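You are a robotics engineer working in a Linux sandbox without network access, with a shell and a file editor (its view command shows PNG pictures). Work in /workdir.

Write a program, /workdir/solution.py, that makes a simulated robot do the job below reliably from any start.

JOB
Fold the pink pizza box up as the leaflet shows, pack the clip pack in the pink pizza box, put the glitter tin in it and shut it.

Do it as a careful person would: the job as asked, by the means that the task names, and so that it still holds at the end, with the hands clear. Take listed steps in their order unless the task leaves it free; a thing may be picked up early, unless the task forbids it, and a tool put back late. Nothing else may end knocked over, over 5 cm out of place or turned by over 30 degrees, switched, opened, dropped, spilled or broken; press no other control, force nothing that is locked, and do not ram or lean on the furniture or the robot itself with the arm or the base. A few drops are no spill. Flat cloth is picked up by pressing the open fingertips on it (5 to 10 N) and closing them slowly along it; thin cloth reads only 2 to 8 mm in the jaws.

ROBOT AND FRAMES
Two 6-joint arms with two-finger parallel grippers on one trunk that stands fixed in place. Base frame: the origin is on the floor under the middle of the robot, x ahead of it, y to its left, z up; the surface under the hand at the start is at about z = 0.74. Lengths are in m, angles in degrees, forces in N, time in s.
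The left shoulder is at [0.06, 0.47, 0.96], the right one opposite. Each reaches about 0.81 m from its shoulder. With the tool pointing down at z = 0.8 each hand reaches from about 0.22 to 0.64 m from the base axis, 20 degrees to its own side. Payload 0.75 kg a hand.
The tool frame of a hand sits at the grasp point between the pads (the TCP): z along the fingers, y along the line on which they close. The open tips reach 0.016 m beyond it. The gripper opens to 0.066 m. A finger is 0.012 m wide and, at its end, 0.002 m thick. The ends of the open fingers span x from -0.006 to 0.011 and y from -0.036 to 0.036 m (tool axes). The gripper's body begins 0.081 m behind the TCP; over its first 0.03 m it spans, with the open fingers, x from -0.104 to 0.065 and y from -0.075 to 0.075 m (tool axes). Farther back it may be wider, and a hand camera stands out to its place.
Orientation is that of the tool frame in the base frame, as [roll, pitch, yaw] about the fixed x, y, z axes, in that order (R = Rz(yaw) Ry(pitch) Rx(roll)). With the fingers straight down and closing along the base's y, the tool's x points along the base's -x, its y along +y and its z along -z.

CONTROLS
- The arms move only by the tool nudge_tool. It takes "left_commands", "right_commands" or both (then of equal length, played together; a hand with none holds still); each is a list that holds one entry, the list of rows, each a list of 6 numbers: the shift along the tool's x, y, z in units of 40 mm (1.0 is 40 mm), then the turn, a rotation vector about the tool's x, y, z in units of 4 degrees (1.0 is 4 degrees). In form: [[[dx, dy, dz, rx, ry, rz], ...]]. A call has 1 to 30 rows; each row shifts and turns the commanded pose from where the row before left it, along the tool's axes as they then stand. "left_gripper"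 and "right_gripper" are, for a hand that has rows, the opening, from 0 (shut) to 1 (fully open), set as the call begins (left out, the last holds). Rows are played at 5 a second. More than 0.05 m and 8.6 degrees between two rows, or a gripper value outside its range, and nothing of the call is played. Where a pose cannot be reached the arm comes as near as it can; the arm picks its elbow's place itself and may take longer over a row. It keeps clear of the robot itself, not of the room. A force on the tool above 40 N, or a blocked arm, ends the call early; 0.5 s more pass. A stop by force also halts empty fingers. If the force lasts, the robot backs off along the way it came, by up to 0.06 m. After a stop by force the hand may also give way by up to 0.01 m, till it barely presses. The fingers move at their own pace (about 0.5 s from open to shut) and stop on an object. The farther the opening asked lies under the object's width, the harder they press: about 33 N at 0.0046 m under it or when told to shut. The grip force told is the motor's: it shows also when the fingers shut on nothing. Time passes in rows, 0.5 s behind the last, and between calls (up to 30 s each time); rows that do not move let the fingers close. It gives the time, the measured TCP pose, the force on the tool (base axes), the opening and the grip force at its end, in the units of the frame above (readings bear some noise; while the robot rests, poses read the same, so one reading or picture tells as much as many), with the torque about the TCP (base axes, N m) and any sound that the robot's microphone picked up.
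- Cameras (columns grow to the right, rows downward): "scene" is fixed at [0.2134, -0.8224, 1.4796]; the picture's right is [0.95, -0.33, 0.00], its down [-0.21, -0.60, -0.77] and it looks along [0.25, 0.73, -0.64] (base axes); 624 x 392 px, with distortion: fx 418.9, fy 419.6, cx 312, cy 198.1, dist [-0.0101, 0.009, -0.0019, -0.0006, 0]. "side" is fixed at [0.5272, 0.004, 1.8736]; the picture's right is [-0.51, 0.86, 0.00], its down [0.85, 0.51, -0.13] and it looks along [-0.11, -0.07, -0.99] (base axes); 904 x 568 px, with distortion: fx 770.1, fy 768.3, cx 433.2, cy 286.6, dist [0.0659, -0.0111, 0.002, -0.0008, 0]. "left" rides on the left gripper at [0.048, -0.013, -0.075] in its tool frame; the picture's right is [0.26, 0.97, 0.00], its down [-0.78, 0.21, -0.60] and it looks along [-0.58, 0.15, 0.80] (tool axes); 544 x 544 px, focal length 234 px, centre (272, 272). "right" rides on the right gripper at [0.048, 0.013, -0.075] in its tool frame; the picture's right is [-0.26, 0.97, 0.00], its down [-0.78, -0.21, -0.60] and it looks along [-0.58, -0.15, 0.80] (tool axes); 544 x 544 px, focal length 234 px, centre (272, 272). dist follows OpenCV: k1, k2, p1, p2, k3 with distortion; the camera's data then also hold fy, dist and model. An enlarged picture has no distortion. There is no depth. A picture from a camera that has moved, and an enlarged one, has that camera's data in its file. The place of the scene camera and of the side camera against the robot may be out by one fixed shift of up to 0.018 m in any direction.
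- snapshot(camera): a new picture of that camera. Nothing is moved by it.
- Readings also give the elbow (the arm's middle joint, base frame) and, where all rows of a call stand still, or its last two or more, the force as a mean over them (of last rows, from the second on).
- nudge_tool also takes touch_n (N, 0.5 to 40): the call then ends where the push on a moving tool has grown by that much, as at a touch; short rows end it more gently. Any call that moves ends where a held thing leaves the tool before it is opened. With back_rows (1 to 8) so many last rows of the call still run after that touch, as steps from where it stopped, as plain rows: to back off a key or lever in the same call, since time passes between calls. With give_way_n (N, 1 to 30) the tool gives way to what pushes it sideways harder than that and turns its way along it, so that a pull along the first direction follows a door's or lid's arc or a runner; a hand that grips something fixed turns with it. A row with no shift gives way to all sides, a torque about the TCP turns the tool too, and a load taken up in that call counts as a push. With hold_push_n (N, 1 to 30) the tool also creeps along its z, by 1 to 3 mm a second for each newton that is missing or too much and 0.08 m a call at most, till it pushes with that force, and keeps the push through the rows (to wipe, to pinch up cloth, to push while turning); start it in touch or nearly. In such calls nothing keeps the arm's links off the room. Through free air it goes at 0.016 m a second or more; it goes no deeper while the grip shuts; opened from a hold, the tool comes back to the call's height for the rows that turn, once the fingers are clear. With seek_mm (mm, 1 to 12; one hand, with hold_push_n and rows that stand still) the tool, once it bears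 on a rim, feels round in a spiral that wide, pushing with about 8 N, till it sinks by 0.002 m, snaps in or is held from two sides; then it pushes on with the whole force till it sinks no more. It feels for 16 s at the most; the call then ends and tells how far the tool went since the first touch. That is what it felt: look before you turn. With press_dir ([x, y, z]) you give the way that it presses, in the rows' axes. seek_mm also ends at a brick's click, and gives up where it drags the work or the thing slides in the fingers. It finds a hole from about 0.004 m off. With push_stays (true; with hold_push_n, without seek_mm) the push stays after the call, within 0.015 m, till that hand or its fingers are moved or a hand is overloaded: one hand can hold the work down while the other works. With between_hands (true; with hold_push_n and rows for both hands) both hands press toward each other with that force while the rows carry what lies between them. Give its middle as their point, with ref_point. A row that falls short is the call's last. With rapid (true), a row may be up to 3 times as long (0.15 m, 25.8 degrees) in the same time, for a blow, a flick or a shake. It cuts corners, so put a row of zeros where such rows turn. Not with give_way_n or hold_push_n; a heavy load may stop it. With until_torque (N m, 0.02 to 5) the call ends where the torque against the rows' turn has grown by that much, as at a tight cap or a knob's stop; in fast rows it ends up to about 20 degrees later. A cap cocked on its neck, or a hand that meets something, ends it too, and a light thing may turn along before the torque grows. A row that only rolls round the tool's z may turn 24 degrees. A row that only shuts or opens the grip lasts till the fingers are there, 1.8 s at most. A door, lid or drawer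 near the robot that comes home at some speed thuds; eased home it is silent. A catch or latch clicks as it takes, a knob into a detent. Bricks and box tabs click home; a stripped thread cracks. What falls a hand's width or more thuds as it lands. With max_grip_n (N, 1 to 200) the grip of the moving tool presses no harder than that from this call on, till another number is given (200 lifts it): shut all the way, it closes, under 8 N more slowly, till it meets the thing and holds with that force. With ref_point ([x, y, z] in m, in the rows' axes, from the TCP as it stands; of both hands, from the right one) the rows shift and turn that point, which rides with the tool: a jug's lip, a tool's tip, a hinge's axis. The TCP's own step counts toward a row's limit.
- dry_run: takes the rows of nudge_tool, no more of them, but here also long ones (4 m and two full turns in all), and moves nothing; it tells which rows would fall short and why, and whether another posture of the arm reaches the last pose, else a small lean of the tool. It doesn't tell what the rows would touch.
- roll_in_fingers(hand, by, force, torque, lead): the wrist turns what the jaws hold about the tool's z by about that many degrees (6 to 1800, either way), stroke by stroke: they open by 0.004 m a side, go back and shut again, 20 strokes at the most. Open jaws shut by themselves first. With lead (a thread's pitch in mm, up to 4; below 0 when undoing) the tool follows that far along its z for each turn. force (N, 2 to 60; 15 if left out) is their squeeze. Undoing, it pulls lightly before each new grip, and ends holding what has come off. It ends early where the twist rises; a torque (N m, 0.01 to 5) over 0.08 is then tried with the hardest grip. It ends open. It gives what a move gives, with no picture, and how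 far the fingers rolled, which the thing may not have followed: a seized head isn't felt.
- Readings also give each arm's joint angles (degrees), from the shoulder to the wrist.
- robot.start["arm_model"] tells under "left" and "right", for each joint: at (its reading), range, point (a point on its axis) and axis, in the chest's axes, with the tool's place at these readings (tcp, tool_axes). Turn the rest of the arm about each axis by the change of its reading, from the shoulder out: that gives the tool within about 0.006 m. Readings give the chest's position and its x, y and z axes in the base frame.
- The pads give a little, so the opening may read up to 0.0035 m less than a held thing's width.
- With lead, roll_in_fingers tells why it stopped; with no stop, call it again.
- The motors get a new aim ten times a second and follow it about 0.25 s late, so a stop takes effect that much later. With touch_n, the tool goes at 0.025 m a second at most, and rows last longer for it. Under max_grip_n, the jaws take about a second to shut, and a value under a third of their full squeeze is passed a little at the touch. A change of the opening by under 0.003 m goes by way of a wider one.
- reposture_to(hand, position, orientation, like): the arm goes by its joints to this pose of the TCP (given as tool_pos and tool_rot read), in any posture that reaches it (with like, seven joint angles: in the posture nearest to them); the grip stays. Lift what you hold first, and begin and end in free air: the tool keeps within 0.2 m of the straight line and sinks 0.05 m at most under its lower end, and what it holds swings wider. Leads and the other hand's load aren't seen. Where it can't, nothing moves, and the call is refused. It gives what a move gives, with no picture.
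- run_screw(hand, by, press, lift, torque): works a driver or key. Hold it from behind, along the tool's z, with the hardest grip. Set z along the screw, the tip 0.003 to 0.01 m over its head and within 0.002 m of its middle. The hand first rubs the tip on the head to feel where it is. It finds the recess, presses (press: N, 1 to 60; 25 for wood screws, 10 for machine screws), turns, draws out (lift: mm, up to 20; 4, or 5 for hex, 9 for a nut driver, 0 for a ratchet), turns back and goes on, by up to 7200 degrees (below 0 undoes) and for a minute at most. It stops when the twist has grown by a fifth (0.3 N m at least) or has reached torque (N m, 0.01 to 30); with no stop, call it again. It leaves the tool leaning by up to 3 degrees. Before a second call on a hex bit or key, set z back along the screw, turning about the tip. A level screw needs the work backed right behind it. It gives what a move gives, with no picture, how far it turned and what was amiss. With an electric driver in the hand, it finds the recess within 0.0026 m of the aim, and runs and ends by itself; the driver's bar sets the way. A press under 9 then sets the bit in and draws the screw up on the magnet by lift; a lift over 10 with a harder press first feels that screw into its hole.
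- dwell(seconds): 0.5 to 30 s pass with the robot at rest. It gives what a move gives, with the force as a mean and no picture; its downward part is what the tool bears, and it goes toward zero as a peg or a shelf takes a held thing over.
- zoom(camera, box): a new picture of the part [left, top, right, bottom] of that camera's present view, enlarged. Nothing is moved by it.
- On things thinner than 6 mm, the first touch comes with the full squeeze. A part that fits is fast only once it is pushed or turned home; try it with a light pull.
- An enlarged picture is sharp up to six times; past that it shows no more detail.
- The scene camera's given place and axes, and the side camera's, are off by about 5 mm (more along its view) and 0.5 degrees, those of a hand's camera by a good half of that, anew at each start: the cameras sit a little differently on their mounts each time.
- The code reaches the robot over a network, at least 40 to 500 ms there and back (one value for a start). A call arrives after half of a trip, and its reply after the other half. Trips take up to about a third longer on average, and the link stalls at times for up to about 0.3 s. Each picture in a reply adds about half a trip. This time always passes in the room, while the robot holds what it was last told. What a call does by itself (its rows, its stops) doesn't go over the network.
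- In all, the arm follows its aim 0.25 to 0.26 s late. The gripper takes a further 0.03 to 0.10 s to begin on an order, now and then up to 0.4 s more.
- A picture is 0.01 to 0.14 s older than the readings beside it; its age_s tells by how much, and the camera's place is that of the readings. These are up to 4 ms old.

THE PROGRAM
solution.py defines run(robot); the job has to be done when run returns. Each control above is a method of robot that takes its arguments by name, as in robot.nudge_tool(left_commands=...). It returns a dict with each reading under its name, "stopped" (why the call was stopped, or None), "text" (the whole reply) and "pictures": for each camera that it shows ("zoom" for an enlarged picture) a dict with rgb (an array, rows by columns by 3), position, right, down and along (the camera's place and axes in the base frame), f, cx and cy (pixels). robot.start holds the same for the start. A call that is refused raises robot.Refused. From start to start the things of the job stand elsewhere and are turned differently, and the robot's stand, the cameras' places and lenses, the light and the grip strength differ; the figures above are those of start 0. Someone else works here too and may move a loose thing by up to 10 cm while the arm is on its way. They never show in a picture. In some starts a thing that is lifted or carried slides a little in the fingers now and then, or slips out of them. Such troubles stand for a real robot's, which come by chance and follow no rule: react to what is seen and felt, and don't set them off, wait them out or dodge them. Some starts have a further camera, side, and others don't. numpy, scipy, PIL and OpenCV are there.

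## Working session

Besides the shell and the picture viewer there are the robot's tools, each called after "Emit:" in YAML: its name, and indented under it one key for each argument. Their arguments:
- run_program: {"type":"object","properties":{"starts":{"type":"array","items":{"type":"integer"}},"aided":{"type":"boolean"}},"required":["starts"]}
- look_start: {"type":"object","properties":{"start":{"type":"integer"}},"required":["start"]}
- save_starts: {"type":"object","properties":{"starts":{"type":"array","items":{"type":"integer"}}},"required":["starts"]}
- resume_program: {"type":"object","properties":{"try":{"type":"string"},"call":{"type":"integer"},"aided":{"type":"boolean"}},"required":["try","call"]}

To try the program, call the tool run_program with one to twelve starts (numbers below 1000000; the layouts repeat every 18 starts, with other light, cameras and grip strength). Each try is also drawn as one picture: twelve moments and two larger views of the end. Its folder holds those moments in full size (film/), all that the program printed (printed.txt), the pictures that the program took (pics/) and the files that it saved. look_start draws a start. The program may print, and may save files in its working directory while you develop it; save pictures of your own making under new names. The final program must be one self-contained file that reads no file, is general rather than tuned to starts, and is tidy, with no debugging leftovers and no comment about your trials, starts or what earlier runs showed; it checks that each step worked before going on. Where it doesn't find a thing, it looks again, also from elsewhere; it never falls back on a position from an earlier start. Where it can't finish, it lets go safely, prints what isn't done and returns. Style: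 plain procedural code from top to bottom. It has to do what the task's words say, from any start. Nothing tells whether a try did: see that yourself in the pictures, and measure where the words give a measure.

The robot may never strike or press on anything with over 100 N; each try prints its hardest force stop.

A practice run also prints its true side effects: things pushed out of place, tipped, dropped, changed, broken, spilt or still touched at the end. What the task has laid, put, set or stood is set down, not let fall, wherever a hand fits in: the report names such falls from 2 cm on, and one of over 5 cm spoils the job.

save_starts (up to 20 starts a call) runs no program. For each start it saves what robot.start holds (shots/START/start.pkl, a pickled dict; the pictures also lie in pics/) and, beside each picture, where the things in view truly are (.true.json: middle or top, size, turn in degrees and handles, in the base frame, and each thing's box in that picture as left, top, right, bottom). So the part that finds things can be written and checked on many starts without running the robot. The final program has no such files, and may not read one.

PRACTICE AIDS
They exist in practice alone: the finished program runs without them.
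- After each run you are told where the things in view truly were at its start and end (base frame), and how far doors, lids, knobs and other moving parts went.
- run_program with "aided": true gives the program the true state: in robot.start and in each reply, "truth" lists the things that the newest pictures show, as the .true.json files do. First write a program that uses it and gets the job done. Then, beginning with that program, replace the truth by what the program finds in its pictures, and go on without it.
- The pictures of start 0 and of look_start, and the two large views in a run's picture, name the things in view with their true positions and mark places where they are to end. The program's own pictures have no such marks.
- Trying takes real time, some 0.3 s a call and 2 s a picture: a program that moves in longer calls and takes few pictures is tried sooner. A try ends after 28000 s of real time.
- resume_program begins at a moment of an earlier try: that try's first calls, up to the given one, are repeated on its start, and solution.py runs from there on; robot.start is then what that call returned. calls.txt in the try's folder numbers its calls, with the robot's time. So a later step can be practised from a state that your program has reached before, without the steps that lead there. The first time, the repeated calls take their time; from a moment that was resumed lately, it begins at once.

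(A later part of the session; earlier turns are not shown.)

```bash
cd /workdir && wc -l src/*.py && cat b.sh && cat src/see.py
```

```text
  294 src/arm.py
   73 src/box.py
   79 src/dbg.py
  206 src/job.py
  599 src/moves.py
  312 src/see.py
 1563 total
#!/bin/bash
# ./b.sh : development build (with logging); FINAL=1 : clean build
cd /workdir; cat src/arm.py src/box.py src/see.py src/moves.py src/job.py > solution.py
[ -n "$FINAL" ] && exit
cat src/dbg.py $EXTRA >> solution.py
if [ -n "$RES" ]; then echo "RESUME='$(base64 -w0 $RES)'" >> solution.py; python3 -c "import pickle;print('resume at call',pickle.load(open('$RES','rb'))[1])"; else echo "RESUME=None" >> solution.py; fi


def card_shapes():
    """Each panel as a convex solid (planes, and which of them are pink) and as points along its outline (mm)."""
    outlines = {name: np.array(panel[3], np.float32) for name, panel in PANELS.items()}
    solids, borders = {}, {}

    def sides(outline):
        sense = np.sign(cv2.contourArea(outline, True))
        return [(a, b, sense * unit([b[1] - a[1], a[0] - b[0], 0])) for a, b in zip(outline, np.roll(outline, -1, 0))]

    for name, outline in outlines.items():
        planes, points = [(0, 0, 1, 3, True), (0, 0, -1, 0, True)], []
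        for a, b, out in sides(cv2.convexHull(outline[outline[:, 1] < 211])[:, 0]):
            beyond = tuple(map(float, (a + b) / 2 + out[:2] * 0.5))
            hinge = any(cv2.pointPolygonTest(outlines[other], beyond, False) > 0 for other in outlines if other != name)
            planes.append((*out, out[:2] @ a, hinge))
        for a, b, _ in sides(outline):
            length = np.linalg.norm(b - a)
            if length > 8:
                points += [(*(a + (b - a) * s / length), 0, *(b - a) / length, 0) for s in np.linspace(3, length - 3, int(length / 6) + 1)]
        solids[name], borders[name] = np.array(planes, float), np.array(points, float)
    return solids, borders


SOLIDS, BORDERS = card_shapes()
# Brightness from which a picture is washed out, so that pink cannot be told from white.
GLARE = 260


def camera_pose(hand, shot):
    """Calibrated place and axes (right, down and along, as columns) of the camera that took a picture."""
    (p, R), (p2, R2), mount = chain(hand, shot['q'])[:2], true_pose(hand, shot['q']), ARM[hand]['mount']
    axes = np.column_stack([shot[key] for key in ('right', 'down', 'along')])
    return p2 + R2 @ (R.T @ (shot['position'] - p) + mount[:3]), R2 @ turn(mount[3:]) @ R.T @ axes


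def develop(hand, picture):
    """A picture with its camera's pose and three layers: pinkness, brightness and what the black arms hide."""
    shot = dict(picture, q=ARM[hand]['q'].copy(), hand=hand)
    rgb = cv2.GaussianBlur(np.asarray(picture['rgb'], np.float32), (0, 0), 0.6)
    pink, light = rgb @ np.float32([0.6, -1, 0.4]), rgb.mean(2) + 10
    dark = np.uint8((light < 0.42 * np.percentile(light, 75)) & (pink < 0.12 * light))
    hidden = cv2.dilate(cv2.morphologyEx(dark, cv2.MORPH_OPEN, np.ones((7, 7))), np.ones((3, 3)))
    shot.update(layers=np.dstack([pink, light, 1 - np.float32(hidden)]), camera=camera_pose(hand, shot))
    return shot


def take_picture(hand):
    return develop(hand, WORLD['robot'].snapshot(camera=hand)['pictures'][hand])


def project(shot, camera, points):
    seen = (points - camera[0]) @ camera[1]
    return shot['f'] * seen[..., :2] / np.maximum(seen[..., 2:], 1e-4) + [shot['cx'] - 0.5, shot['cy'] - 0.5]


def sample(image, pixels):
    return cv2.remap(image, np.float32(pixels.clip(-9, 9999)), None, cv2.INTER_LINEAR)


def pink_votes(shot, pixels):
    """From 1 where the picture is pink to -1 where it is not; 0 where that cannot be seen."""
    pink, light, clear = np.moveaxis(sample(shot['layers'], pixels), 2, 0)
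    return np.clip(pink / (light + 1) * 20 - 1.5, -1, 1) * clear * np.float32(np.where(light < GLARE, 1, 0.3))


def rays_through(shot, camera, pixels):
    return np.c_[(pixels - [shot['cx'] - 0.5, shot['cy'] - 0.5]) / shot['f'], np.ones(len(pixels))] @ camera[1].T


def cast(placed, origin, rays):
    """How far each ray goes till it meets the card, and whether it meets pink there and not a cut edge."""
    depth, pink = np.full(len(rays), np.inf), np.zeros(len(rays), bool)
    for name, (M, t) in placed.items():
        normals = SOLIDS[name][:, :3] @ M.T * 1e6
        slope = normals @ rays.T + 1e-9
        reach = (SOLIDS[name][:, 3] - normals @ (origin - t))[:, None] / slope
        entries = np.where(slope < 0, reach, -np.inf)
        first = entries.max(0)
        hit = (first > 0) & (first < np.minimum(depth, np.where(slope > 0, reach, np.inf).min(0)))
        depth[hit], pink[hit] = first[hit], SOLIDS[name][entries[:, hit].argmax(0), 4] > 0
    return depth, pink


def outline_in(shot, camera, placed, names):
    """Points where pink card should end in a picture: their panel, flat place, pixel and the way out of the pink."""
    panel, flat, points, alongs = [], [], [], []
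    for name in names:
        M, t = placed[name]
        for level in (0, 3):
            panel.append(np.full(len(BORDERS[name]), list(PANELS).index(name)))
            flat.append(BORDERS[name][:, :3] + [0, 0, level])
            points.append(flat[-1] @ M.T + t)
            alongs.append(BORDERS[name][:, 3:] @ M.T)
    panel, flat, points, alongs = map(np.concatenate, (panel, flat, points, alongs))
    pixels = project(shot, camera, points)
    keep = sample(shot['layers'], pixels[None])[0, :, 2] > 0.99
    panel, flat, points, alongs, pixels = panel[keep], flat[keep], points[keep], alongs[keep], pixels[keep]
    normals = (project(shot, camera, points + alongs) - pixels)[:, ::-1] * [1, -1]
    normals /= np.linalg.norm(normals, axis=1)[:, None] + 1e-12
    probes = np.vstack([pixels + normals * k for k in (-2.2, -0.4, 0.4, 2.2)])
    depth, pink = cast(placed, camera[0], rays_through(shot, camera, probes))
    depth, pink = depth.reshape(4, -1), pink.reshape(4, -1)
    keep = ((np.abs(depth[1:3].min(0) - (points - camera[0]) @ camera[1][:, 2]) < 0.006)
            & (pink[0] == pink[1]) & (pink[1] != pink[2]) & (pink[2] == pink[3]))
    return panel[keep], flat[keep], pixels[keep], (normals * np.where(pink[0], 1, -1)[:, None])[keep]


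def find_edges(shot, pixels, normals, span):
    """Along each normal, the offset of the best step from pink to anything else, and whether there is one."""
    if not len(pixels):
        return np.zeros(0), np.zeros(0, bool)
    offsets = np.arange(-span - 3, span + 3.1, 0.5)
    pink, light, clear = np.moveaxis(sample(shot['layers'], pixels[:, None] + normals[:, None] * offsets[:, None]), 2, 0)
    tint = pink / (light + 1)
    inside, outside = tint[:, 1:-11], np.minimum(tint[:, 9:-3], tint[:, 11:-1])
    fall = pink[:, 4:-8] - pink[:, 8:-4]
    good = (inside > 0.045) & (outside < np.minimum(0.6 * inside, 0.14)) & (clear[:, 12:] > 0.5) & (fall > 0.2 * pink[:, 1:-11])
    best = np.argmax(good * fall / (1 + (offsets[6:-6] / span) ** 2), 1).clip(1, fall.shape[1] - 2)
    before, peak, after = (fall[np.arange(len(best)), best + k] for k in (-1, 0, 1))
    fine = np.clip((before - after) / np.minimum(before - 2 * peak + after, -1e-3), -2, 2) / 4
    return offsets[6:-6][best] + fine, good[np.arange(len(best)), best]


def fit(shot, pose, angles, spread, spans, start=None, skip=()):
    """Match the box to a picture. The unknowns are changes of its pose (3), of the camera (6) and of the hinges."""
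    def state(x):
        changed = {name: angles[name] + change for name, change in zip(HINGES, x[9:])}
        return pose + x[:3], changed, (shot['camera'][0] + x[3:6], turn(x[6:9]) @ shot['camera'][1])

    def pixels_at(x):
        here, changed, camera = state(x)
        M, t = (np.array(part)[panel] for part in zip(*frames(here, changed).values()))
        return project(shot, camera, np.einsum('nij,nj->ni', M, flat) + t)

    x = np.zeros(len(spread)) if start is None else start.copy()
    for span in spans:
        here, changed, camera = state(x)
        panel, flat, pixels, normals = outline_in(shot, camera, frames(here, changed), [n for n in PANELS if n not in skip])
        offsets, found = find_edges(shot, pixels, normals, span)
        J = np.column_stack([((pixels_at(x + step * 1e-3) - pixels) * normals).sum(1) * 1e3 for step in np.diag(spread)])
        change = np.zeros(len(x))
        for scale in np.geomspace(span / 2, max(0.6, span / 6), 8):
            weights = found / (1 + ((offsets - J @ change) / scale) ** 2) ** 2 / max(1.5, span / 2) ** 2
            H = (J.T * weights) @ J + np.eye(len(x))
            change = np.linalg.solve(H, (J.T * weights) @ offsets - x / spread)
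        x += change * spread
    matched = found & (np.abs(offsets - J @ change) < 1.5)
    expected = matched | (sample(shot['layers'], np.vstack([pixels - 3 * normals, [0, 0]])[None])[0, :-1, 1] < GLARE)
    here, changed, camera = state(x)
    return {'x': x, 'pose': here, 'angles': changed, 'camera': camera, 'covariance': np.linalg.inv(H) * np.outer(spread, spread),
            'matched': np.bincount(panel[matched], minlength=len(PANELS)), 'expected': np.bincount(panel[expected], minlength=len(PANELS))}


def family(name):
    """A panel and all that hang on it."""
    return [name] + [member for child in PANELS if PANELS[child][0] == name for member in family(child)]


def best_guess(shot, seen, guesses):
    """Of several settings of some hinges, the one at which the card's outline and area match the picture best."""
    grid = np.mgrid[2:shot['rgb'].shape[1]:7, 2:shot['rgb'].shape[0]:7].reshape(2, -1).T
    camera, votes, scores = seen['camera'], pink_votes(shot, grid[None])[0], []
    for guess in guesses:
        placed = frames(seen['pose'], {**seen['angles'], **guess})
        offsets, found = find_edges(shot, *outline_in(shot, camera, placed, PANELS)[2:], 4)
        area = votes @ cast(placed, camera[0], rays_through(shot, camera, grid))[1]
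        scores.append(np.sum(found / (1 + (offsets / 2) ** 2) - 0.3) + 0.4 * area)
    return guesses[int(np.argmax(scores))]


def track(shot, groups, slack):
    """Fit the box as last seen to a picture; each group holds guesses for hinges that may have moved."""
    angles, loose = dict(BOX['angles']), [name for guesses in groups for name in guesses[0]]
    spread = np.r_[slack, slack, 4 * slack, [0.0007] * 3, [0.003] * 3,
                   [8 if name in loose else 2 if abs(angles[name]) > 3 else 0.4 for name in HINGES]]
    wide, skip = 8 + 1500 * slack, [member for name in loose for member in family(name)]
    best = None
    for u, v, spans in ([(0, 0, (wide, wide / 2, 5)), (0, 0, (5, 3)), (0, 0, (2 * wide, wide, wide / 2, 5))]
                        + [(u, v, (wide, wide / 2, 5)) for u, v in ((-0.02, 0), (0.02, 0), (0, -0.02), (0, 0.02))]):
        pose = BOX['pose'] + way(u, v, 0)
        seen = fit(shot, pose, angles, spread, spans, skip=skip if len(spans) < 4 else ())
        for guesses in groups:
            for name, angle in best_guess(shot, seen, guesses).items():
                angles[name] = seen['angles'][name] = angle
                seen['x'][9 + HINGES.index(name)] = 0
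        seen = fit(shot, pose, angles, spread, (8, 5, 3, 3), start=seen['x'])
        seen['share'] = seen['matched'].sum() / (seen['expected'].sum() + 5)
        if best is None or seen['share'] > best['share']:
            best = seen
        if best['share'] > 0.85:
            break
    return best


def update_box(shot, groups, slack):
    """Take over what a picture shows of the box. True if it fits the model and shows the first group of hinges."""
    def clear(names):
        places = [9 + HINGES.index(name) for name in names]
        return np.linalg.eigvalsh(seen['covariance'][np.ix_(places, places)])[0] < 4 ** 2

    seen = track(shot, groups, slack)
    if seen['share'] < 0.65 or seen['matched'].sum() < 40:
        return False
    BOX['pose'] = seen['pose']
    for names in [[name] for name in HINGES] + [guesses[0] for guesses in groups]:
        if clear(names):
            BOX['angles'].update({name: seen['angles'][name] for name in names})
    return not groups or clear(groups[0][0])


def swing(name, low, high):
    """A group of guesses for one hinge."""
    return [{name: angle} for angle in range(low, high + 1, 6)]


def plane(xs, ys, height):
    return np.stack(np.meshgrid(xs, ys, [TABLE + height]), -1)[:, :, 0]


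def search(shots):
    """Coarse pose of the box anywhere on the table: where its shape covers the pink best."""
    xs, ys, reach = np.arange(-0.4, 1.25, 0.006), np.arange(-1.1, 0.9, 0.006), np.arange(-75, 76) * 0.006
    votes = np.mean([pink_votes(shot, project(shot, shot['camera'], plane(xs, ys, 0))) for shot in shots], 0)
    pose, origin = BOX['pose'], shots[0]['camera'][0]
    for _ in range(2):
        rays = (plane(reach, reach, 0).reshape(-1, 3) @ turn([0, 0, pose[2]]).T + [pose[0], pose[1], 0]) - origin
        shape = np.float32(np.isfinite(cast(frames(pose, BOX['angles']), origin, rays)[0])).reshape(len(reach), -1)
        shape = 2 * shape - cv2.dilate(shape, np.ones((11, 11)))
        found = []
        for yaw in range(-90, 91, 3):
            turned = cv2.warpAffine(shape, cv2.getRotationMatrix2D((75, 75), -yaw, 1), shape.shape)
            _, score, _, (i, j) = cv2.minMaxLoc(cv2.matchTemplate(votes, turned, cv2.TM_CCORR))
            found.append((score, xs[i + 75], ys[j + 75], np.radians(yaw)))
        pose = np.array(max(found)[1:])
    return pose


def calibrate(shots):
    """Fit each arm's joint offsets, its camera's mount and the blank's pose to pictures of the flat blank.

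    Gives the number of pictures that agree with the result, for the hand that has fewer of them."""
    spread, measured = np.r_[[1e-6] * 3, [0.02] * 3, [0.1] * 3, [1e-3] * 14], []
    for shot in shots:
        shot['camera'] = camera_pose(shot['hand'], shot)
        seen = fit(shot, BOX['pose'], BOX['angles'], spread, (45, 30, 20, 12, 8, 5, 3, 3))
        if seen['matched'].sum() > max(60, 0.7 * seen['expected'].sum()):
            noise = seen['covariance'][3:9, 3:9] * 0.05 + np.diag([0.0004] * 3 + [0.001] * 3) ** 2
            measured.append((shot, seen['camera'], np.linalg.inv(np.linalg.cholesky(noise))))
    if len(measured) < 6:
        return 0
    prior = np.r_[np.tile(np.repeat([0.03, 0.003, 0.005, 0.002, 0.003], [6, 3, 3, 3, 3]), 2), 0.05, 0.05, 0.1]

    def misfit(x):
        for hand, part in zip(HANDS, np.split(x[:36] * prior[:36], 2)):
            ARM[hand].update(offset=part[:6], mount=part[6:12], foot=part[12:])
        shift, spin, errors = np.r_[x[36:38] * prior[36:38], 0], turn([0, 0, x[38] * prior[38]]), [x]
        for shot, (position, axes), weight in measured:
            p, R = camera_pose(shot['hand'], shot)
            errors.append(weight @ np.r_[p - at(0, 0, 0) - shift - spin @ (position - at(0, 0, 0)), turn_of(R @ (spin @ axes).T)])
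        return np.hstack(errors)

    x = least_squares(misfit, np.zeros(39), loss='soft_l1', f_scale=2).x
    errors = np.sqrt(np.mean(misfit(x)[39:].reshape(-1, 6) ** 2, 1))
    BOX['pose'] = BOX['pose'] + x[36:] * prior[36:]
    return min(sum(error < 2 and shot['hand'] == hand for error, (shot, _, _) in zip(errors, measured)) for hand in HANDS)


# Half the size of its top (mm), and its print as discs: place along the thing, radius and colour.
GOODS = {'clip pack': ((55, 25), [(0, 70, (205, 222, 212)), (-17.5, 12.5, (155, 125, 200)), (11, 12.5, (230, 232, 228)),
                                  (39.5, 12.5, (220, 118, 152))]),
         'glitter tin': ((26, 26), [(0, 25, (225, 180, 200)), (7, 8.5, (205, 70, 120))])}


def tints(rgb):
    return np.float32(rgb) @ np.float32([[0, 1, 0], [0.9, -1.5, 0.6], [-1, 0, 1]]).T


def drawing(name, yaw, pitch):
    """What a thing's top looks like from above, and the part of the drawing that it and its rim fill."""
    (length, width), discs = GOODS[name]
    reach = np.arange(-(length + 10) // pitch, (length + 10) // pitch + 1) * pitch
    along, across = np.moveaxis((np.stack(np.meshgrid(reach, reach, [0]), -1)[:, :, 0] @ about(EZ, yaw))[..., :2], 2, 0)
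    image = np.full(along.shape + (3,), 95.0)
    for place, radius, colour in discs:
        inside = np.minimum(radius - np.hypot(along - place, across), np.minimum(length - np.abs(along), width - np.abs(across)))
        image += np.clip(inside / pitch / 1.5 + 0.5, 0, 1)[..., None] * (colour - image)
    rim = (np.abs(along) < length + 3) & (np.abs(across) < width + 3) & (np.hypot(along, across) < discs[0][1] + 3)
    return tints(image), np.float32(rim)


def find_good(shot, name, centre, radius, least=0.6):
    """The middle and the heading of a thing whose print matches at least this well within this distance of a point, or None."""
    yaws = np.arange(0, 360, 8 if name == 'clip pack' else 30)
    for pitch in (3, 1):
        reach = np.arange(-radius - 0.07, radius + 0.07, pitch / 1000)
        pixels = project(shot, shot['camera'], plane(centre[0] + reach, centre[1] + reach, 0.0235))
        top, near, found = tints(sample(shot['rgb'], pixels)), np.uint8(np.abs(reach) <= radius), []
        for yaw in yaws:
            image, rim = drawing(name, yaw, pitch)
            image = (image - np.average(image, (0, 1), np.dstack([rim] * 3))) * rim[..., None]
            sums, squares = (cv2.filter2D(layer, -1, rim) for layer in (top, (top ** 2).sum(2)))
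            match = sum(cv2.filter2D(top[..., k], -1, image[..., k]) for k in range(3))
            power = np.abs(squares - (sums ** 2).sum(2) / rim.sum()) + 300 * rim.sum()
            _, score, _, (i, j) = cv2.minMaxLoc(match / np.sqrt(power * (image ** 2).sum()), np.outer(near, near))
            found.append((score, centre[0] + reach[i], centre[1] + reach[j], yaw))
        score, *centre, yaw = max(found)
        radius, yaws = 0.01, yaw + (yaws[1] - yaws[0]) * np.linspace(-1, 1, 11)
    return (np.r_[centre, TABLE], yaw) if score > least else None
```

```bash
cd /workdir && cat src/arm.py src/box.py src/job.py
```

```text
"""Fold the pink pizza box, put the clip pack and the glitter tin in it, and shut it.

The hand cameras follow the box with a model of its panels and hinges. Card springs back, so each
crease is bent well past the angle at which it is to stay. Poses are pairs of fingertip position and
tool axes in the base frame; lengths are in m unless they are said to be in mm, angles in degrees.
"""
from itertools import cycle

import cv2
import numpy as np
from scipy.optimize import least_squares
from scipy.spatial.transform import Rotation

HANDS = ('left', 'right')
SIDE = {'left': 1, 'right': -1}
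JOINTS = [0, 1, 3, 4, 5, 6]
OPEN = 0.066
# Friction play (rad) and stiffness (N m / rad) of the soft joints.
DEADBAND = np.radians([0.10, 0.07, 0.38, 0.14, 0.17, 0.15])
STIFFNESS = np.array([80.0, 240.0, 260.0, 65.0, 110.0, 30.0])
TIP = np.array([0.0025, 0.0, 0.016])
EX, EY, EZ = np.eye(3)
NO_PUSH = np.zeros((1, 3))
ARM = {}
WORLD = {}


class Setback(Exception):
    """A step did not work out; the message says why."""


def other(hand):
    return 'right' if hand == 'left' else 'left'


def turn(vector):
    return cv2.Rodrigues(np.asarray(vector, float))[0]


def turn_of(matrix):
    return Rotation.from_matrix(matrix).as_rotvec()


def about(axis, degrees):
    return turn(np.asarray(axis, float) * np.radians(degrees))


def unit(vector):
    vector = np.asarray(vector, float)
    return vector / np.linalg.norm(vector)


def cross(a, b):
    return np.stack([a[..., 1] * b[..., 2] - a[..., 2] * b[..., 1],
                     a[..., 2] * b[..., 0] - a[..., 0] * b[..., 2],
                     a[..., 0] * b[..., 1] - a[..., 1] * b[..., 0]], -1)


def chain(hand, q):
    """Pose of the fingertips, and axis and point of each joint, at joint angles q."""
    arm = ARM[hand]
    R, t, axes, points = np.eye(3), np.zeros(3), [], []
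    for axis, point, angle in zip(arm['axes'], arm['points'], q - arm['at']):
        axes.append(R @ axis)
        points.append(R @ point + t)
        step = turn(axis * angle)
        t = t + R @ (point - step @ point)
        R = R @ step
    return R @ arm['tip'] + t, R @ arm['tool'], np.array(axes), np.array(points)


def solve_joints(hand, pose, seed):
    """Joint angles for a fingertip pose, and by how much they miss it."""
    q = seed.copy()
    for _ in range(40):
        p, R, axes, points = chain(hand, q)
        miss = np.r_[pose[0] - p, 0.3 * turn_of(pose[1] @ R.T)]
        if np.abs(miss).max() < 2e-6:
            break
        J = np.vstack([cross(axes, p - points).T, 0.3 * axes.T])
        step = np.linalg.solve(J.T @ J + 1e-6 * np.eye(6), J.T @ miss)
        stuck = np.clip(q + step * 1e-3, *ARM[hand]['limits']) == q
        if stuck.any():
            J = J * ~stuck
            step = np.linalg.solve(J.T @ J + 1e-3 * np.eye(6), J.T @ miss)
            if np.abs(step).max() < 1e-4:
                break
        q = np.clip(q + step * min(1, 0.3 / (np.abs(step).max() + 1e-12)), *ARM[hand]['limits'])
    return q, np.abs(miss).max()


def take_readings(reply):
    WORLD['clicked'] = WORLD['clicked'] or any('heard' in part and 'click' in part for part in reply['text'].split('\n'))
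    for hand in HANDS:
        R = Rotation.from_euler('xyz', reply[hand + '_tool_rot'], degrees=True).as_matrix()
        read = np.radians(np.array(reply[hand + '_joint angles'])[JOINTS])
        fine, _ = solve_joints(hand, (np.array(reply[hand + '_tool_pos']) + R @ TIP, R), read)
        ARM[hand]['q'] = fine if np.abs(fine - read).max() < 0.004 else read
        ARM[hand]['width'] = reply[hand + '_gripper_width']
        ARM[hand]['force'] = np.array(reply.get(hand + '_mean force', reply[hand + '_force']))


def set_up(robot):
    WORLD.update(robot=robot, clicked=False, overloads=0)
    chest = np.array(robot.start['chest position'])
    for hand in HANDS:
        model = robot.start['arm_model'][hand]
        axes = np.array(model['axis'])[JOINTS]
        tool = Rotation.from_matrix(np.array(model['tool_axes']).T).as_matrix()
        limits = np.radians(np.array(model['range'])[JOINTS].T + [[4], [-4]])
        limits[0, 2] = np.radians(24)
        ARM[hand] = {'at': np.radians(np.array(model['at'])[JOINTS]), 'tool': tool, 'limits': limits,
                     'axes': axes / np.linalg.norm(axes, axis=1)[:, None],
                     'points': np.array(model['point'])[JOINTS] + chest,
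                     'tip': np.array(model['tcp']) + chest + tool @ TIP,
                     'offset': np.zeros(6), 'mount': np.zeros(6), 'foot': np.zeros(6), 'lean': np.zeros(6),
                     'push': np.zeros(3), 'grip': OPEN, 'holds': None, 'way down': []}
    take_readings(robot.start)
    for hand in HANDS:
        ARM[hand]['aim'] = ARM[hand]['q'].copy()
        ARM[hand]['sent'] = ARM[hand]['q'].copy()


def true_pose(hand, q=None):
    """Calibrated fingertip pose at joint readings q (the present ones if left out)."""
    arm = ARM[hand]
    p, R = chain(hand, (arm['q'] if q is None else q) + arm['offset'])[:2]
    F, foot = turn(arm['foot'][3:]), arm['points'][1]
    return F @ (p - foot) + foot + arm['foot'][:3], F @ R


def joints_for(hand, pose, seed):
    """Joint readings at which the fingertips truly have this pose, and the miss."""
    arm = ARM[hand]
    F, foot = turn(arm['foot'][3:]), arm['points'][1]
    q, miss = solve_joints(hand, (F.T @ (pose[0] - arm['foot'][:3] - foot) + foot, F.T @ pose[1]), seed + arm['offset'])
    return q - arm['offset'], miss


def aimed(hand):
    return true_pose(hand, ARM[hand]['aim'])


def jump(hand, q):
    """Go to q by the joints; this also fixes the robot's commanded pose to a known one."""
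    (p, R), robot = chain(hand, q)[:2], WORLD['robot']
    try:
        reply = robot.reposture_to(hand=hand, position=(p - R @ TIP).tolist(), like=np.insert(np.degrees(q), 2, 0.0).tolist(),
                                   orientation=Rotation.from_matrix(R).as_euler('xyz', degrees=True).tolist())
    except robot.Refused as refusal:
        raise Setback(str(refusal))
    take_readings(reply)
    ARM[hand].update(aim=q.copy(), sent=q.copy(), lean=np.zeros(6), push=np.zeros(3))
    if reply['stopped']:
        start_afresh(hand)
        raise Setback('the %s hand met something on its way' % hand)


def order_for(hand, q, push):
    """The joint command that brings the arm to q, against its sag and friction, and makes the tips push."""
    arm = ARM[hand]
    p, _, axes, points = chain(hand, q)
    masses = ((0.8, (points[1] + points[2]) / 2, 2), (0.7, (points[2] + points[4]) / 2, 3),
              (0.9, 0.65 * points[4] + 0.35 * p, 3))
    weight = np.zeros(6)
    for mass, centre, joints in masses:
        weight[1:joints] += cross(axes, centre - points)[1:joints, 2] * mass * -9.8
    load = cross(axes, p - points) @ push
    band = DEADBAND + np.radians([0, 0.095 * abs(weight[1] + 0.5 * load[1]), 0, 0, 0, 0])
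    arm['lean'] = np.clip(arm['lean'] + 6 * (q - arm['aim']) / band, -1, 1)
    arm['aim'] = q
    band[1:3] /= 1 + (push[2] / 16) ** 4
    return q + arm['lean'] * band - np.radians(0.13) * weight + load / STIFFNESS


def start_afresh(hand):
    """After a stop the robot holds the hand where it is."""
    ARM[hand].update(aim=ARM[hand]['q'].copy(), lean=np.zeros(6), push=np.zeros(3))
    ARM[hand]['sent'] = order_for(hand, ARM[hand]['aim'], np.zeros(3))


def rows_between(hand, q, q2):
    """As few rows for nudge_tool as lead from one joint command to another."""
    for parts in range(1, 99):
        poses = [chain(hand, mark)[:2] for mark in np.linspace(q, q2, parts + 1)]
        rows = np.array([np.r_[R.T @ (p2 - R2 @ TIP - p + R @ TIP) / 0.04, np.degrees(turn_of(R.T @ R2)) / 4]
                         for (p, R), (p2, R2) in zip(poses, poses[1:])])
        if np.linalg.norm(rows[:, :3], axis=1).max() < 1.15 and np.linalg.norm(rows[:, 3:], axis=1).max() < 2.14:
            break
    return rows.tolist()


def play(hand, path, grip=None, rest=0, push=None, **options):
    """Play a joint path; push is the force of the tips at its end, or one force for each entry. False if it was cut short."""
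    robot, arm, before, rows = WORLD['robot'], ARM[hand], dict(ARM[hand]), []
    forces = np.array(arm['push'] if push is None else push, float)
    if forces.ndim == 1:
        forces = np.linspace(arm['push'], forces, len(path) + 1)[1:]
    for k in range(len(path) + rest):
        order = order_for(hand, path[min(k, len(path) - 1)], forces[min(k, len(forces) - 1)])
        rows += rows_between(hand, arm['sent'], order)
        arm.update(sent=order, push=forces[-1])
    if grip is not None:
        grip = float(np.clip(grip, 0, OPEN))
        if abs(grip - arm['grip']) > 0.0032 or grip > arm['width'] + 0.005:
            arm['grip'], options[hand + '_gripper'] = grip, grip / OPEN
    for first in range(0, len(rows), 30):
        try:
            reply = robot.nudge_tool(**{hand + '_commands': [rows[first:first + 30]]}, **options)
        except robot.Refused as refusal:
            arm.update(before)
            raise Setback(str(refusal))
        options.pop(hand + '_gripper', None)
        take_readings(reply)
        if reply['stopped'] or 'out of reach' in reply['text']:
            start_afresh(hand)
            if reply['stopped']:
                WORLD['overloads'] += 'force' in reply['stopped']
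                aim, force = ARM[other(hand)]['aim'], ARM[other(hand)]['push']
                start_afresh(other(hand))
                for _ in range(4 if force.any() else 0):
                    if play(other(hand), [aim], push=force):
                        break
            return False
    return True


def line(hand, poses, step, twist):
    """Joint path along straight lines through fingertip poses."""
    q, (p, R), path = ARM[hand]['aim'], aimed(hand), []
    for p2, R2 in poses:
        spin = turn_of(R2 @ R.T)
        count = int(np.ceil(max(1, np.linalg.norm(p2 - p) / step, np.degrees(np.linalg.norm(spin)) / twist) - 1e-3))
        for k in range(1, count + 1):
            q, miss = joints_for(hand, (p + (p2 - p) * k / count, turn(spin * k / count) @ R), q)
            if miss > 0.015:
                raise Setback('the %s hand cannot get there' % hand)
            path.append(q)
        p, R = p2, R2
    return path


def move(hand, poses, step=0.02, twist=6.0, **options):
    return play(hand, line(hand, poses, step, twist), **options)


def follow(hand, poses, forces, **options):
    """One row for each pose, with the tips pushing as given."""
    return play(hand, line(hand, poses, 1, 90), push=np.array(forces), **options)


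def posture(hand, pose):
    """Joint angles for a pose with the elbow up and the wrist not flipped, or None."""
    out = radial(hand, pose[0])
    for roll in (0, -100, 100):
        seed = np.radians([-SIDE[hand] * np.degrees(np.arctan2(out[1], out[0])), 25, 85, 0, 55, roll])
        q, miss = joints_for(hand, pose, seed)
        if miss < 0.001 and abs(q[3]) < np.radians(110):
            return q
    return None


def ease(hand, poses):
    """How well the arm gets through these poses: 1 when far from a stretched elbow or straight wrist, under 0 not at all."""
    q, worst = posture(hand, poses[0]), 1.0
    if q is None:
        return -9.0
    for pose in poses:
        before = q
        q, miss = joints_for(hand, pose, q)
        if miss > 0.001 or q[4] * before[4] < 0:
            return -5.0
        angles = np.degrees(q)
        worst = min(worst, (abs(angles[4]) - 4) / 14, (angles[2] - 24) / 12, (66 - angles[1]) / 6,
                    (168 - max(abs(angles[3]), abs(angles[5]))) / 15)
    return worst


def tool_axes(pointing, camera_side):
    """Tool orientation from the way the fingers point and the side on which the camera sits."""
    z = unit(pointing)
    x = unit(camera_side - z * (z @ camera_side))
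    return np.column_stack([x, np.cross(z, x), z])


def radial(hand, point):
    return unit((np.asarray(point) - ARM[hand]['points'][1]) * [1, 1, 0])


def leaning(hand, point, tilt, roll=0.0, skew=0.0):
    """Orientation with the fingers down, tilted away from the shoulder and rolled about themselves."""
    out = about(EZ, skew) @ radial(hand, point)
    R = tool_axes(out * np.sin(np.radians(tilt)) - EZ * np.cos(np.radians(tilt)), -out)
    return R @ about(EZ, roll)


TABLE = 0.74
SIGNS = {'far': 1, 'near': -1}


def mirrored(points, side):
    return [(side * u, v) for u, v in points]


def both_halves(points):
    return points + mirrored(points, -1)[::-1]


# The blank in mm: u runs away from the robot, v toward the front wall. Parent, hinge point, hinge axis, outline.
PANELS = {
    'base': (None, None, None, both_halves([(101.5, -106.5), (101.5, 106.5)])),
    'front': ('base', (0, 106.5), (1, 0), both_halves([(101.5, 106.5), (103, 114), (103, 155.7)])),
    'top': ('front', (0, 155.7), (1, 0), both_halves([(99, 155.7), (99, 162.4)])),
    'inner': ('top', (0, 162.4), (1, 0),
              both_halves([(99, 162.4), (96, 209.5), (73, 209.5), (71, 212.5), (41, 212.5), (39, 209.5)])),
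    'back': ('base', (0, -106.5), (-1, 0), both_halves([(102, -155.8), (102, -106.5)])),
    'lid': ('back', (0, -155.8), (-1, 0), both_halves([(98, -359), (98, -155.8)])),
    'flap': ('lid', (0, -359), (-1, 0), both_halves([(81, -400.5), (93, -359)]))}
for NAME, SIGN in SIGNS.items():
    PANELS[NAME] = ('base', (SIGN * 101.5, 0), (0, -SIGN),
                    mirrored([(101.5, -103.2), (150.7, -103.2), (150.7, 103.2), (101.5, 103.2)], SIGN))
    PANELS[NAME + ' front ear'] = (NAME, (0, 103.2), (1, 0),
                                   mirrored([(104.5, 103.2), (149, 103.2), (149, 143.5), (139, 163), (104.5, 163)], SIGN))
    PANELS[NAME + ' back ear'] = (NAME, (0, -103.2), (-1, 0),
                                  mirrored([(104.5, -103.2), (104.5, -159.5), (139, -159.5), (149, -139), (149, -103.2)], SIGN))
    PANELS[NAME + ' wing'] = ('lid', (SIGN * 97, 0), (0, -SIGN),
                              mirrored([(98, -162), (98, -352), (138.5, -337), (138.5, -207), (131, -191), (122, -178),
                                        (113, -168.5), (106, -163.5)], SIGN))
HINGES = list(PANELS)[1:]
# Where the middle of the base lies (x, y, heading in rad) and how far each hinge is bent, as last seen.
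BOX = {'pose': np.zeros(3), 'angles': dict.fromkeys(HINGES, 0.0)}


def way(u, v, z):
    """A direction of the box in the base frame."""
    return turn([0, 0, BOX['pose'][2]]) @ np.array([u, v, z], float)


def at(u, v, z):
    """A point given in mm from the middle of the box, in the base frame."""
    return way(u, v, z) / 1000 + [BOX['pose'][0], BOX['pose'][1], TABLE]


def frames(pose, angles):
    """For each panel, the matrix and offset that take a point of the flat blank (mm) to the base frame."""
    found = {'base': (turn([0, 0, pose[2]]) / 1000, np.array([pose[0], pose[1], TABLE]))}
    for name, (parent, point, axis, _) in PANELS.items():
        if parent:
            (M, t), hinge, R = found[parent], np.r_[point, 1.5], about(np.r_[axis, 0], angles.get(name, 0))
            found[name] = (M @ R, t + M @ (hinge - R @ hinge))
    return found


def on(panel, point, changes=None):
    """Where a point of the flat blank is, with the hinges as last seen but for these changes."""
    M, t = frames(BOX['pose'], {**BOX['angles'], **(changes or {})})[panel]
    return M @ np.array(point, float) + t


def box_height():
    return max(on(name, (u, v, 1.5))[2] for name, panel in PANELS.items() for u, v in panel[3]) - TABLE


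def carried(pose, goal):
    """Where a pose comes to lie when it moves with the box to a new place."""
    spin = turn([0, 0, goal[2] - BOX['pose'][2]])
    return spin @ (pose[0] - at(0, 0, 0)) + [goal[0], goal[1], TABLE], spin @ pose[1]


# The steps of the job. Each one looks first, leaves out what is done, and checks its work, so it can be run again.

# Place of the fingertips (x, y of the left hand, y of the right one, height), tilt and roll, for the views of the flat blank.
FLAT_VIEWS = [(0.36, 0.115, -0.205, 0.14, 25, 140), (0.41, 0.115, -0.205, 0.17, 15, 70), (0.42, 0.1, -0.22, 0.2, -8, 20),
              (0.36, 0.1, -0.28, 0.2, 0, 0), (0.34, 0.06, -0.34, 0.14, 20, -60), (0.34, 0.02, -0.36, 0.18, 0, -130)]
# Poses of the box at which the arms have room for each part of the work.
SIDE_PLACES = {'near': (0.405, -0.19, -0.07), 'far': (0.36, -0.19, 0)}
FRONT_EAR_PLACES = {'near': (0.405, -0.19, -0.07), 'far': (0.335, -0.2, 0)}
ROLL_PLACE = (0.34, -0.105, 0)
LID_PLACES = {'near': (0.41, -0.1, -0.03), 'far': (0.365, -0.1, 0)}
PACKING_PLACE = (0.39, -0.095, 0)


def require(condition, trouble):
    if not condition:
        raise Setback(trouble)


def astray(place, distance):
    return np.abs((BOX['pose'] - place) * [1, 1, 0.2]).max() > distance


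def find_blank(attempt):
    for hand in HANDS:
        point = np.array([0.33, SIDE[hand] * 0.2, TABLE + 0.24])
        fly(hand, (point, leaning(hand, point, 0)))
    shots = []
    for x, left, right, height, tilt, roll in FLAT_VIEWS:
        for hand, y in (('right', right), ('left', left)):
            point = np.array([x - 0.015 * attempt, y - 0.02 * attempt, TABLE + height])
            fly(hand, (point, leaning(hand, point, tilt, roll)))
        shots += [take_picture(hand) for hand in HANDS]
    BOX['pose'] = np.array([0.38, -0.1, 0])
    BOX['pose'] = search(shots)
    calibrate(shots)
    require(calibrate(shots) >= 3, 'the flat blank is not seen clearly')


def side_walls(attempt):
    def tow(wall, goal):
        release('left')
        hold_wall('right', wall, 0, goal)
        release('right')

    if attempt:
        look('right', 0, -30, swing('near', 0, 96), swing('far', 0, 96))
    park('right')
    for side in ('near', 'far') if BOX['pose'][0] > 0.42 else ('far', 'near'):
        standing = max(SIGNS, key=BOX['angles'].get)
        if BOX['angles'][side] > 84.5:
            continue
        if BOX['angles'][standing] > 60:
            tow(standing, SIDE_PLACES[side])
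        pin('left', 185, 35)
        if not crease('right', side, -60, 84.5, 173):
            tow(side, SIDE_PLACES[side])
            pin('left', 185, 35)
            require(crease('right', side, -60, 84.5, 173), 'the %s wall is out of reach' % side)
    release('left')
    look('right', 0, -30, swing('near', 54, 96), swing('far', 54, 96))
    require(min(BOX['angles'][side] for side in SIGNS) > 82, 'a side wall leans outward')


def front_ears(attempt):
    for side in ('near', 'far'):
        ear = side + ' front ear'
        look('left', 0, 110, swing(ear, -60, 108))
        if BOX['angles'][ear] < 72:
            if side == 'near' and BOX['pose'][0] < 0.385:
                hold_wall('right', 'far', 0, FRONT_EAR_PLACES[side])
                release('right')
                look('left', 0, 110)
            hold_wall('right', side, 12, FRONT_EAR_PLACES[side])
            look('left', 0, 110, swing(ear, -60, 108))
            fold_ear('left', side, 'front', 162 + 4 * attempt)
            look('left', 0, 110, swing(ear, -60, 108))
            require(BOX['angles'][ear] > 72, 'the %s does not stay in' % ear)


def front_wall(attempt):
    look('left', 0, 110, FRONT_GUESSES)
    if BOX['angles']['front'] < 22:
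        hold_wall('right', 'far', 12, FRONT_EAR_PLACES['far'])
        look('left', 0, 110)
        raise_front('left')
        look('left', 0, 110, FRONT_GUESSES)
        require(BOX['angles']['front'] > 22, 'the front wall does not stay up')


def inner_wall(attempt):
    if attempt:
        look('left', 0, 80, FRONT_GUESSES)
    if BOX['angles']['front'] > 80 and BOX['angles']['top'] + BOX['angles']['inner'] > 160:
        hold_wall('left', 'front', 8, ROLL_PLACE)
    else:
        WORLD['clicked'] = False
        if astray(ROLL_PLACE, 0.015):
            hold_wall('right', 'far', 12, ROLL_PLACE)
        release('right')
        pin('right', -45, 45)
        look('left', 0, 110, FRONT_GUESSES)
        roll_front('left')
    if not WORLD['clicked']:
        press_tabs('right')
    release('left')
    park('right')
    look('left', 0, 60, FRONT_GUESSES)
    require(BOX['angles']['front'] > 80 and WORLD['clicked'], 'the tabs have not clicked home')


def back_ears(attempt):
    if attempt:
        look('left', 0, 60)
    for side in ('far', 'near'):
        ear = side + ' back ear'
        hold_wall('left', 'front', 8, LID_PLACES[side], *LID_PLACES.values())
        look('right', 0, -150, swing(ear, -60, 108))
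        if BOX['angles'][ear] < 76:
            fold_ear('right', side, 'back', 165 + 3 * attempt)
            look('right', 0, -150, swing(ear, -60, 108))
            require(BOX['angles'][ear] > 76, 'the %s does not stay in' % ear)


def wings_and_flap(attempt):
    if attempt:
        look('left', 0, 60)
    for name, side, spot, goal, bend in (('near wing', 'near', -230, 87, 156), ('far wing', 'far', -230, 87, 156),
                                         ('flap', 'far', 0, 63, 122)):
        if BOX['angles'][name] < goal:
            hold_wall('left', 'front', 8, LID_PLACES[side], *LID_PLACES.values())
            require(crease('right', name, spot - 20 * attempt, goal, bend), 'the %s is out of reach' % name)
    for side, sign in SIGNS.items():
        look('right', 60 * sign, -230, swing(side + ' wing', 60, 108))
        require(BOX['angles'][side + ' wing'] > 85.5, 'the %s wing has been pushed back' % side)


def back_wall(attempt):
    if attempt:
        look('right', 0, -200, OPEN_LID_GUESSES)
        look('left', 0, 60)
    if BOX['angles']['back'] < 12:
        hold_wall('left', 'front', 8, PACKING_PLACE)
        look('right', 0, -200)
        raise_back('right')
        look('right', 0, -200, OPEN_LID_GUESSES)
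        require(BOX['angles']['back'] > 12, 'the back wall has not taken its crease')
    hold_wall('left', 'front', 0, PACKING_PLACE)
    release('left')


def clip_pack(attempt):
    look('left', 0, 60)
    WORLD['pack'] = stow('left', 'clip pack', lambda heading: (heading, heading + 180), [(42, 15, -90), (-42, 15, -90)])


def glitter_tin(attempt):
    look('left', 0, 60)
    stow('left', 'glitter tin', lambda _: range(-135, 91, 45), [(-42 * np.sign(WORLD['pack'][0]), 35, -60)])


def lid(attempt):
    look('left', 0, 30, *([LID_GUESSES] if attempt else []))
    if BOX['angles']['back'] + BOX['angles']['lid'] < 110 and astray(PACKING_PLACE, 0.025):
        hold_wall('left', 'front', 0, PACKING_PLACE)
        release('left')
        look('left', 0, 30)
    backstop('left')
    shut_lid('right')
    release('left')
    park('right')
    look('left', 0, 0, LID_GUESSES)
    require(BOX['angles']['back'] + BOX['angles']['lid'] > 175, 'the lid does not stay shut')


STEPS = [(find_blank, 'finding the blank'), (side_walls, 'the side walls'), (front_ears, 'the front ears'),
         (front_wall, 'the front wall'), (inner_wall, 'the inner wall and its tabs'), (back_ears, 'the back ears'),
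         (wings_and_flap, "the lid's wings and flap"), (back_wall, 'the back wall'), (clip_pack, 'packing the clip pack'),
         (glitter_tin, 'putting in the glitter tin'), (lid, 'shutting the lid')]


def clear_hands():
    for hand in HANDS:
        try:
            release(hand)
            park(hand)
        except Setback as trouble:
            print('Could not clear the %s hand: %s.' % (hand, trouble))


def run(robot):
    set_up(robot)
    for number, (step, what) in enumerate(STEPS):
        for attempt in range(4):
            try:
                step(attempt)
                break
            except Setback as trouble:
                print('Setback at %s: %s.' % (what, trouble))
                clear_hands()
        else:
            print('Not done: %s.' % '; '.join(left for _, left in STEPS[number:]))
            return
    clear_hands()
    print('The box is folded, packed and shut.')
```

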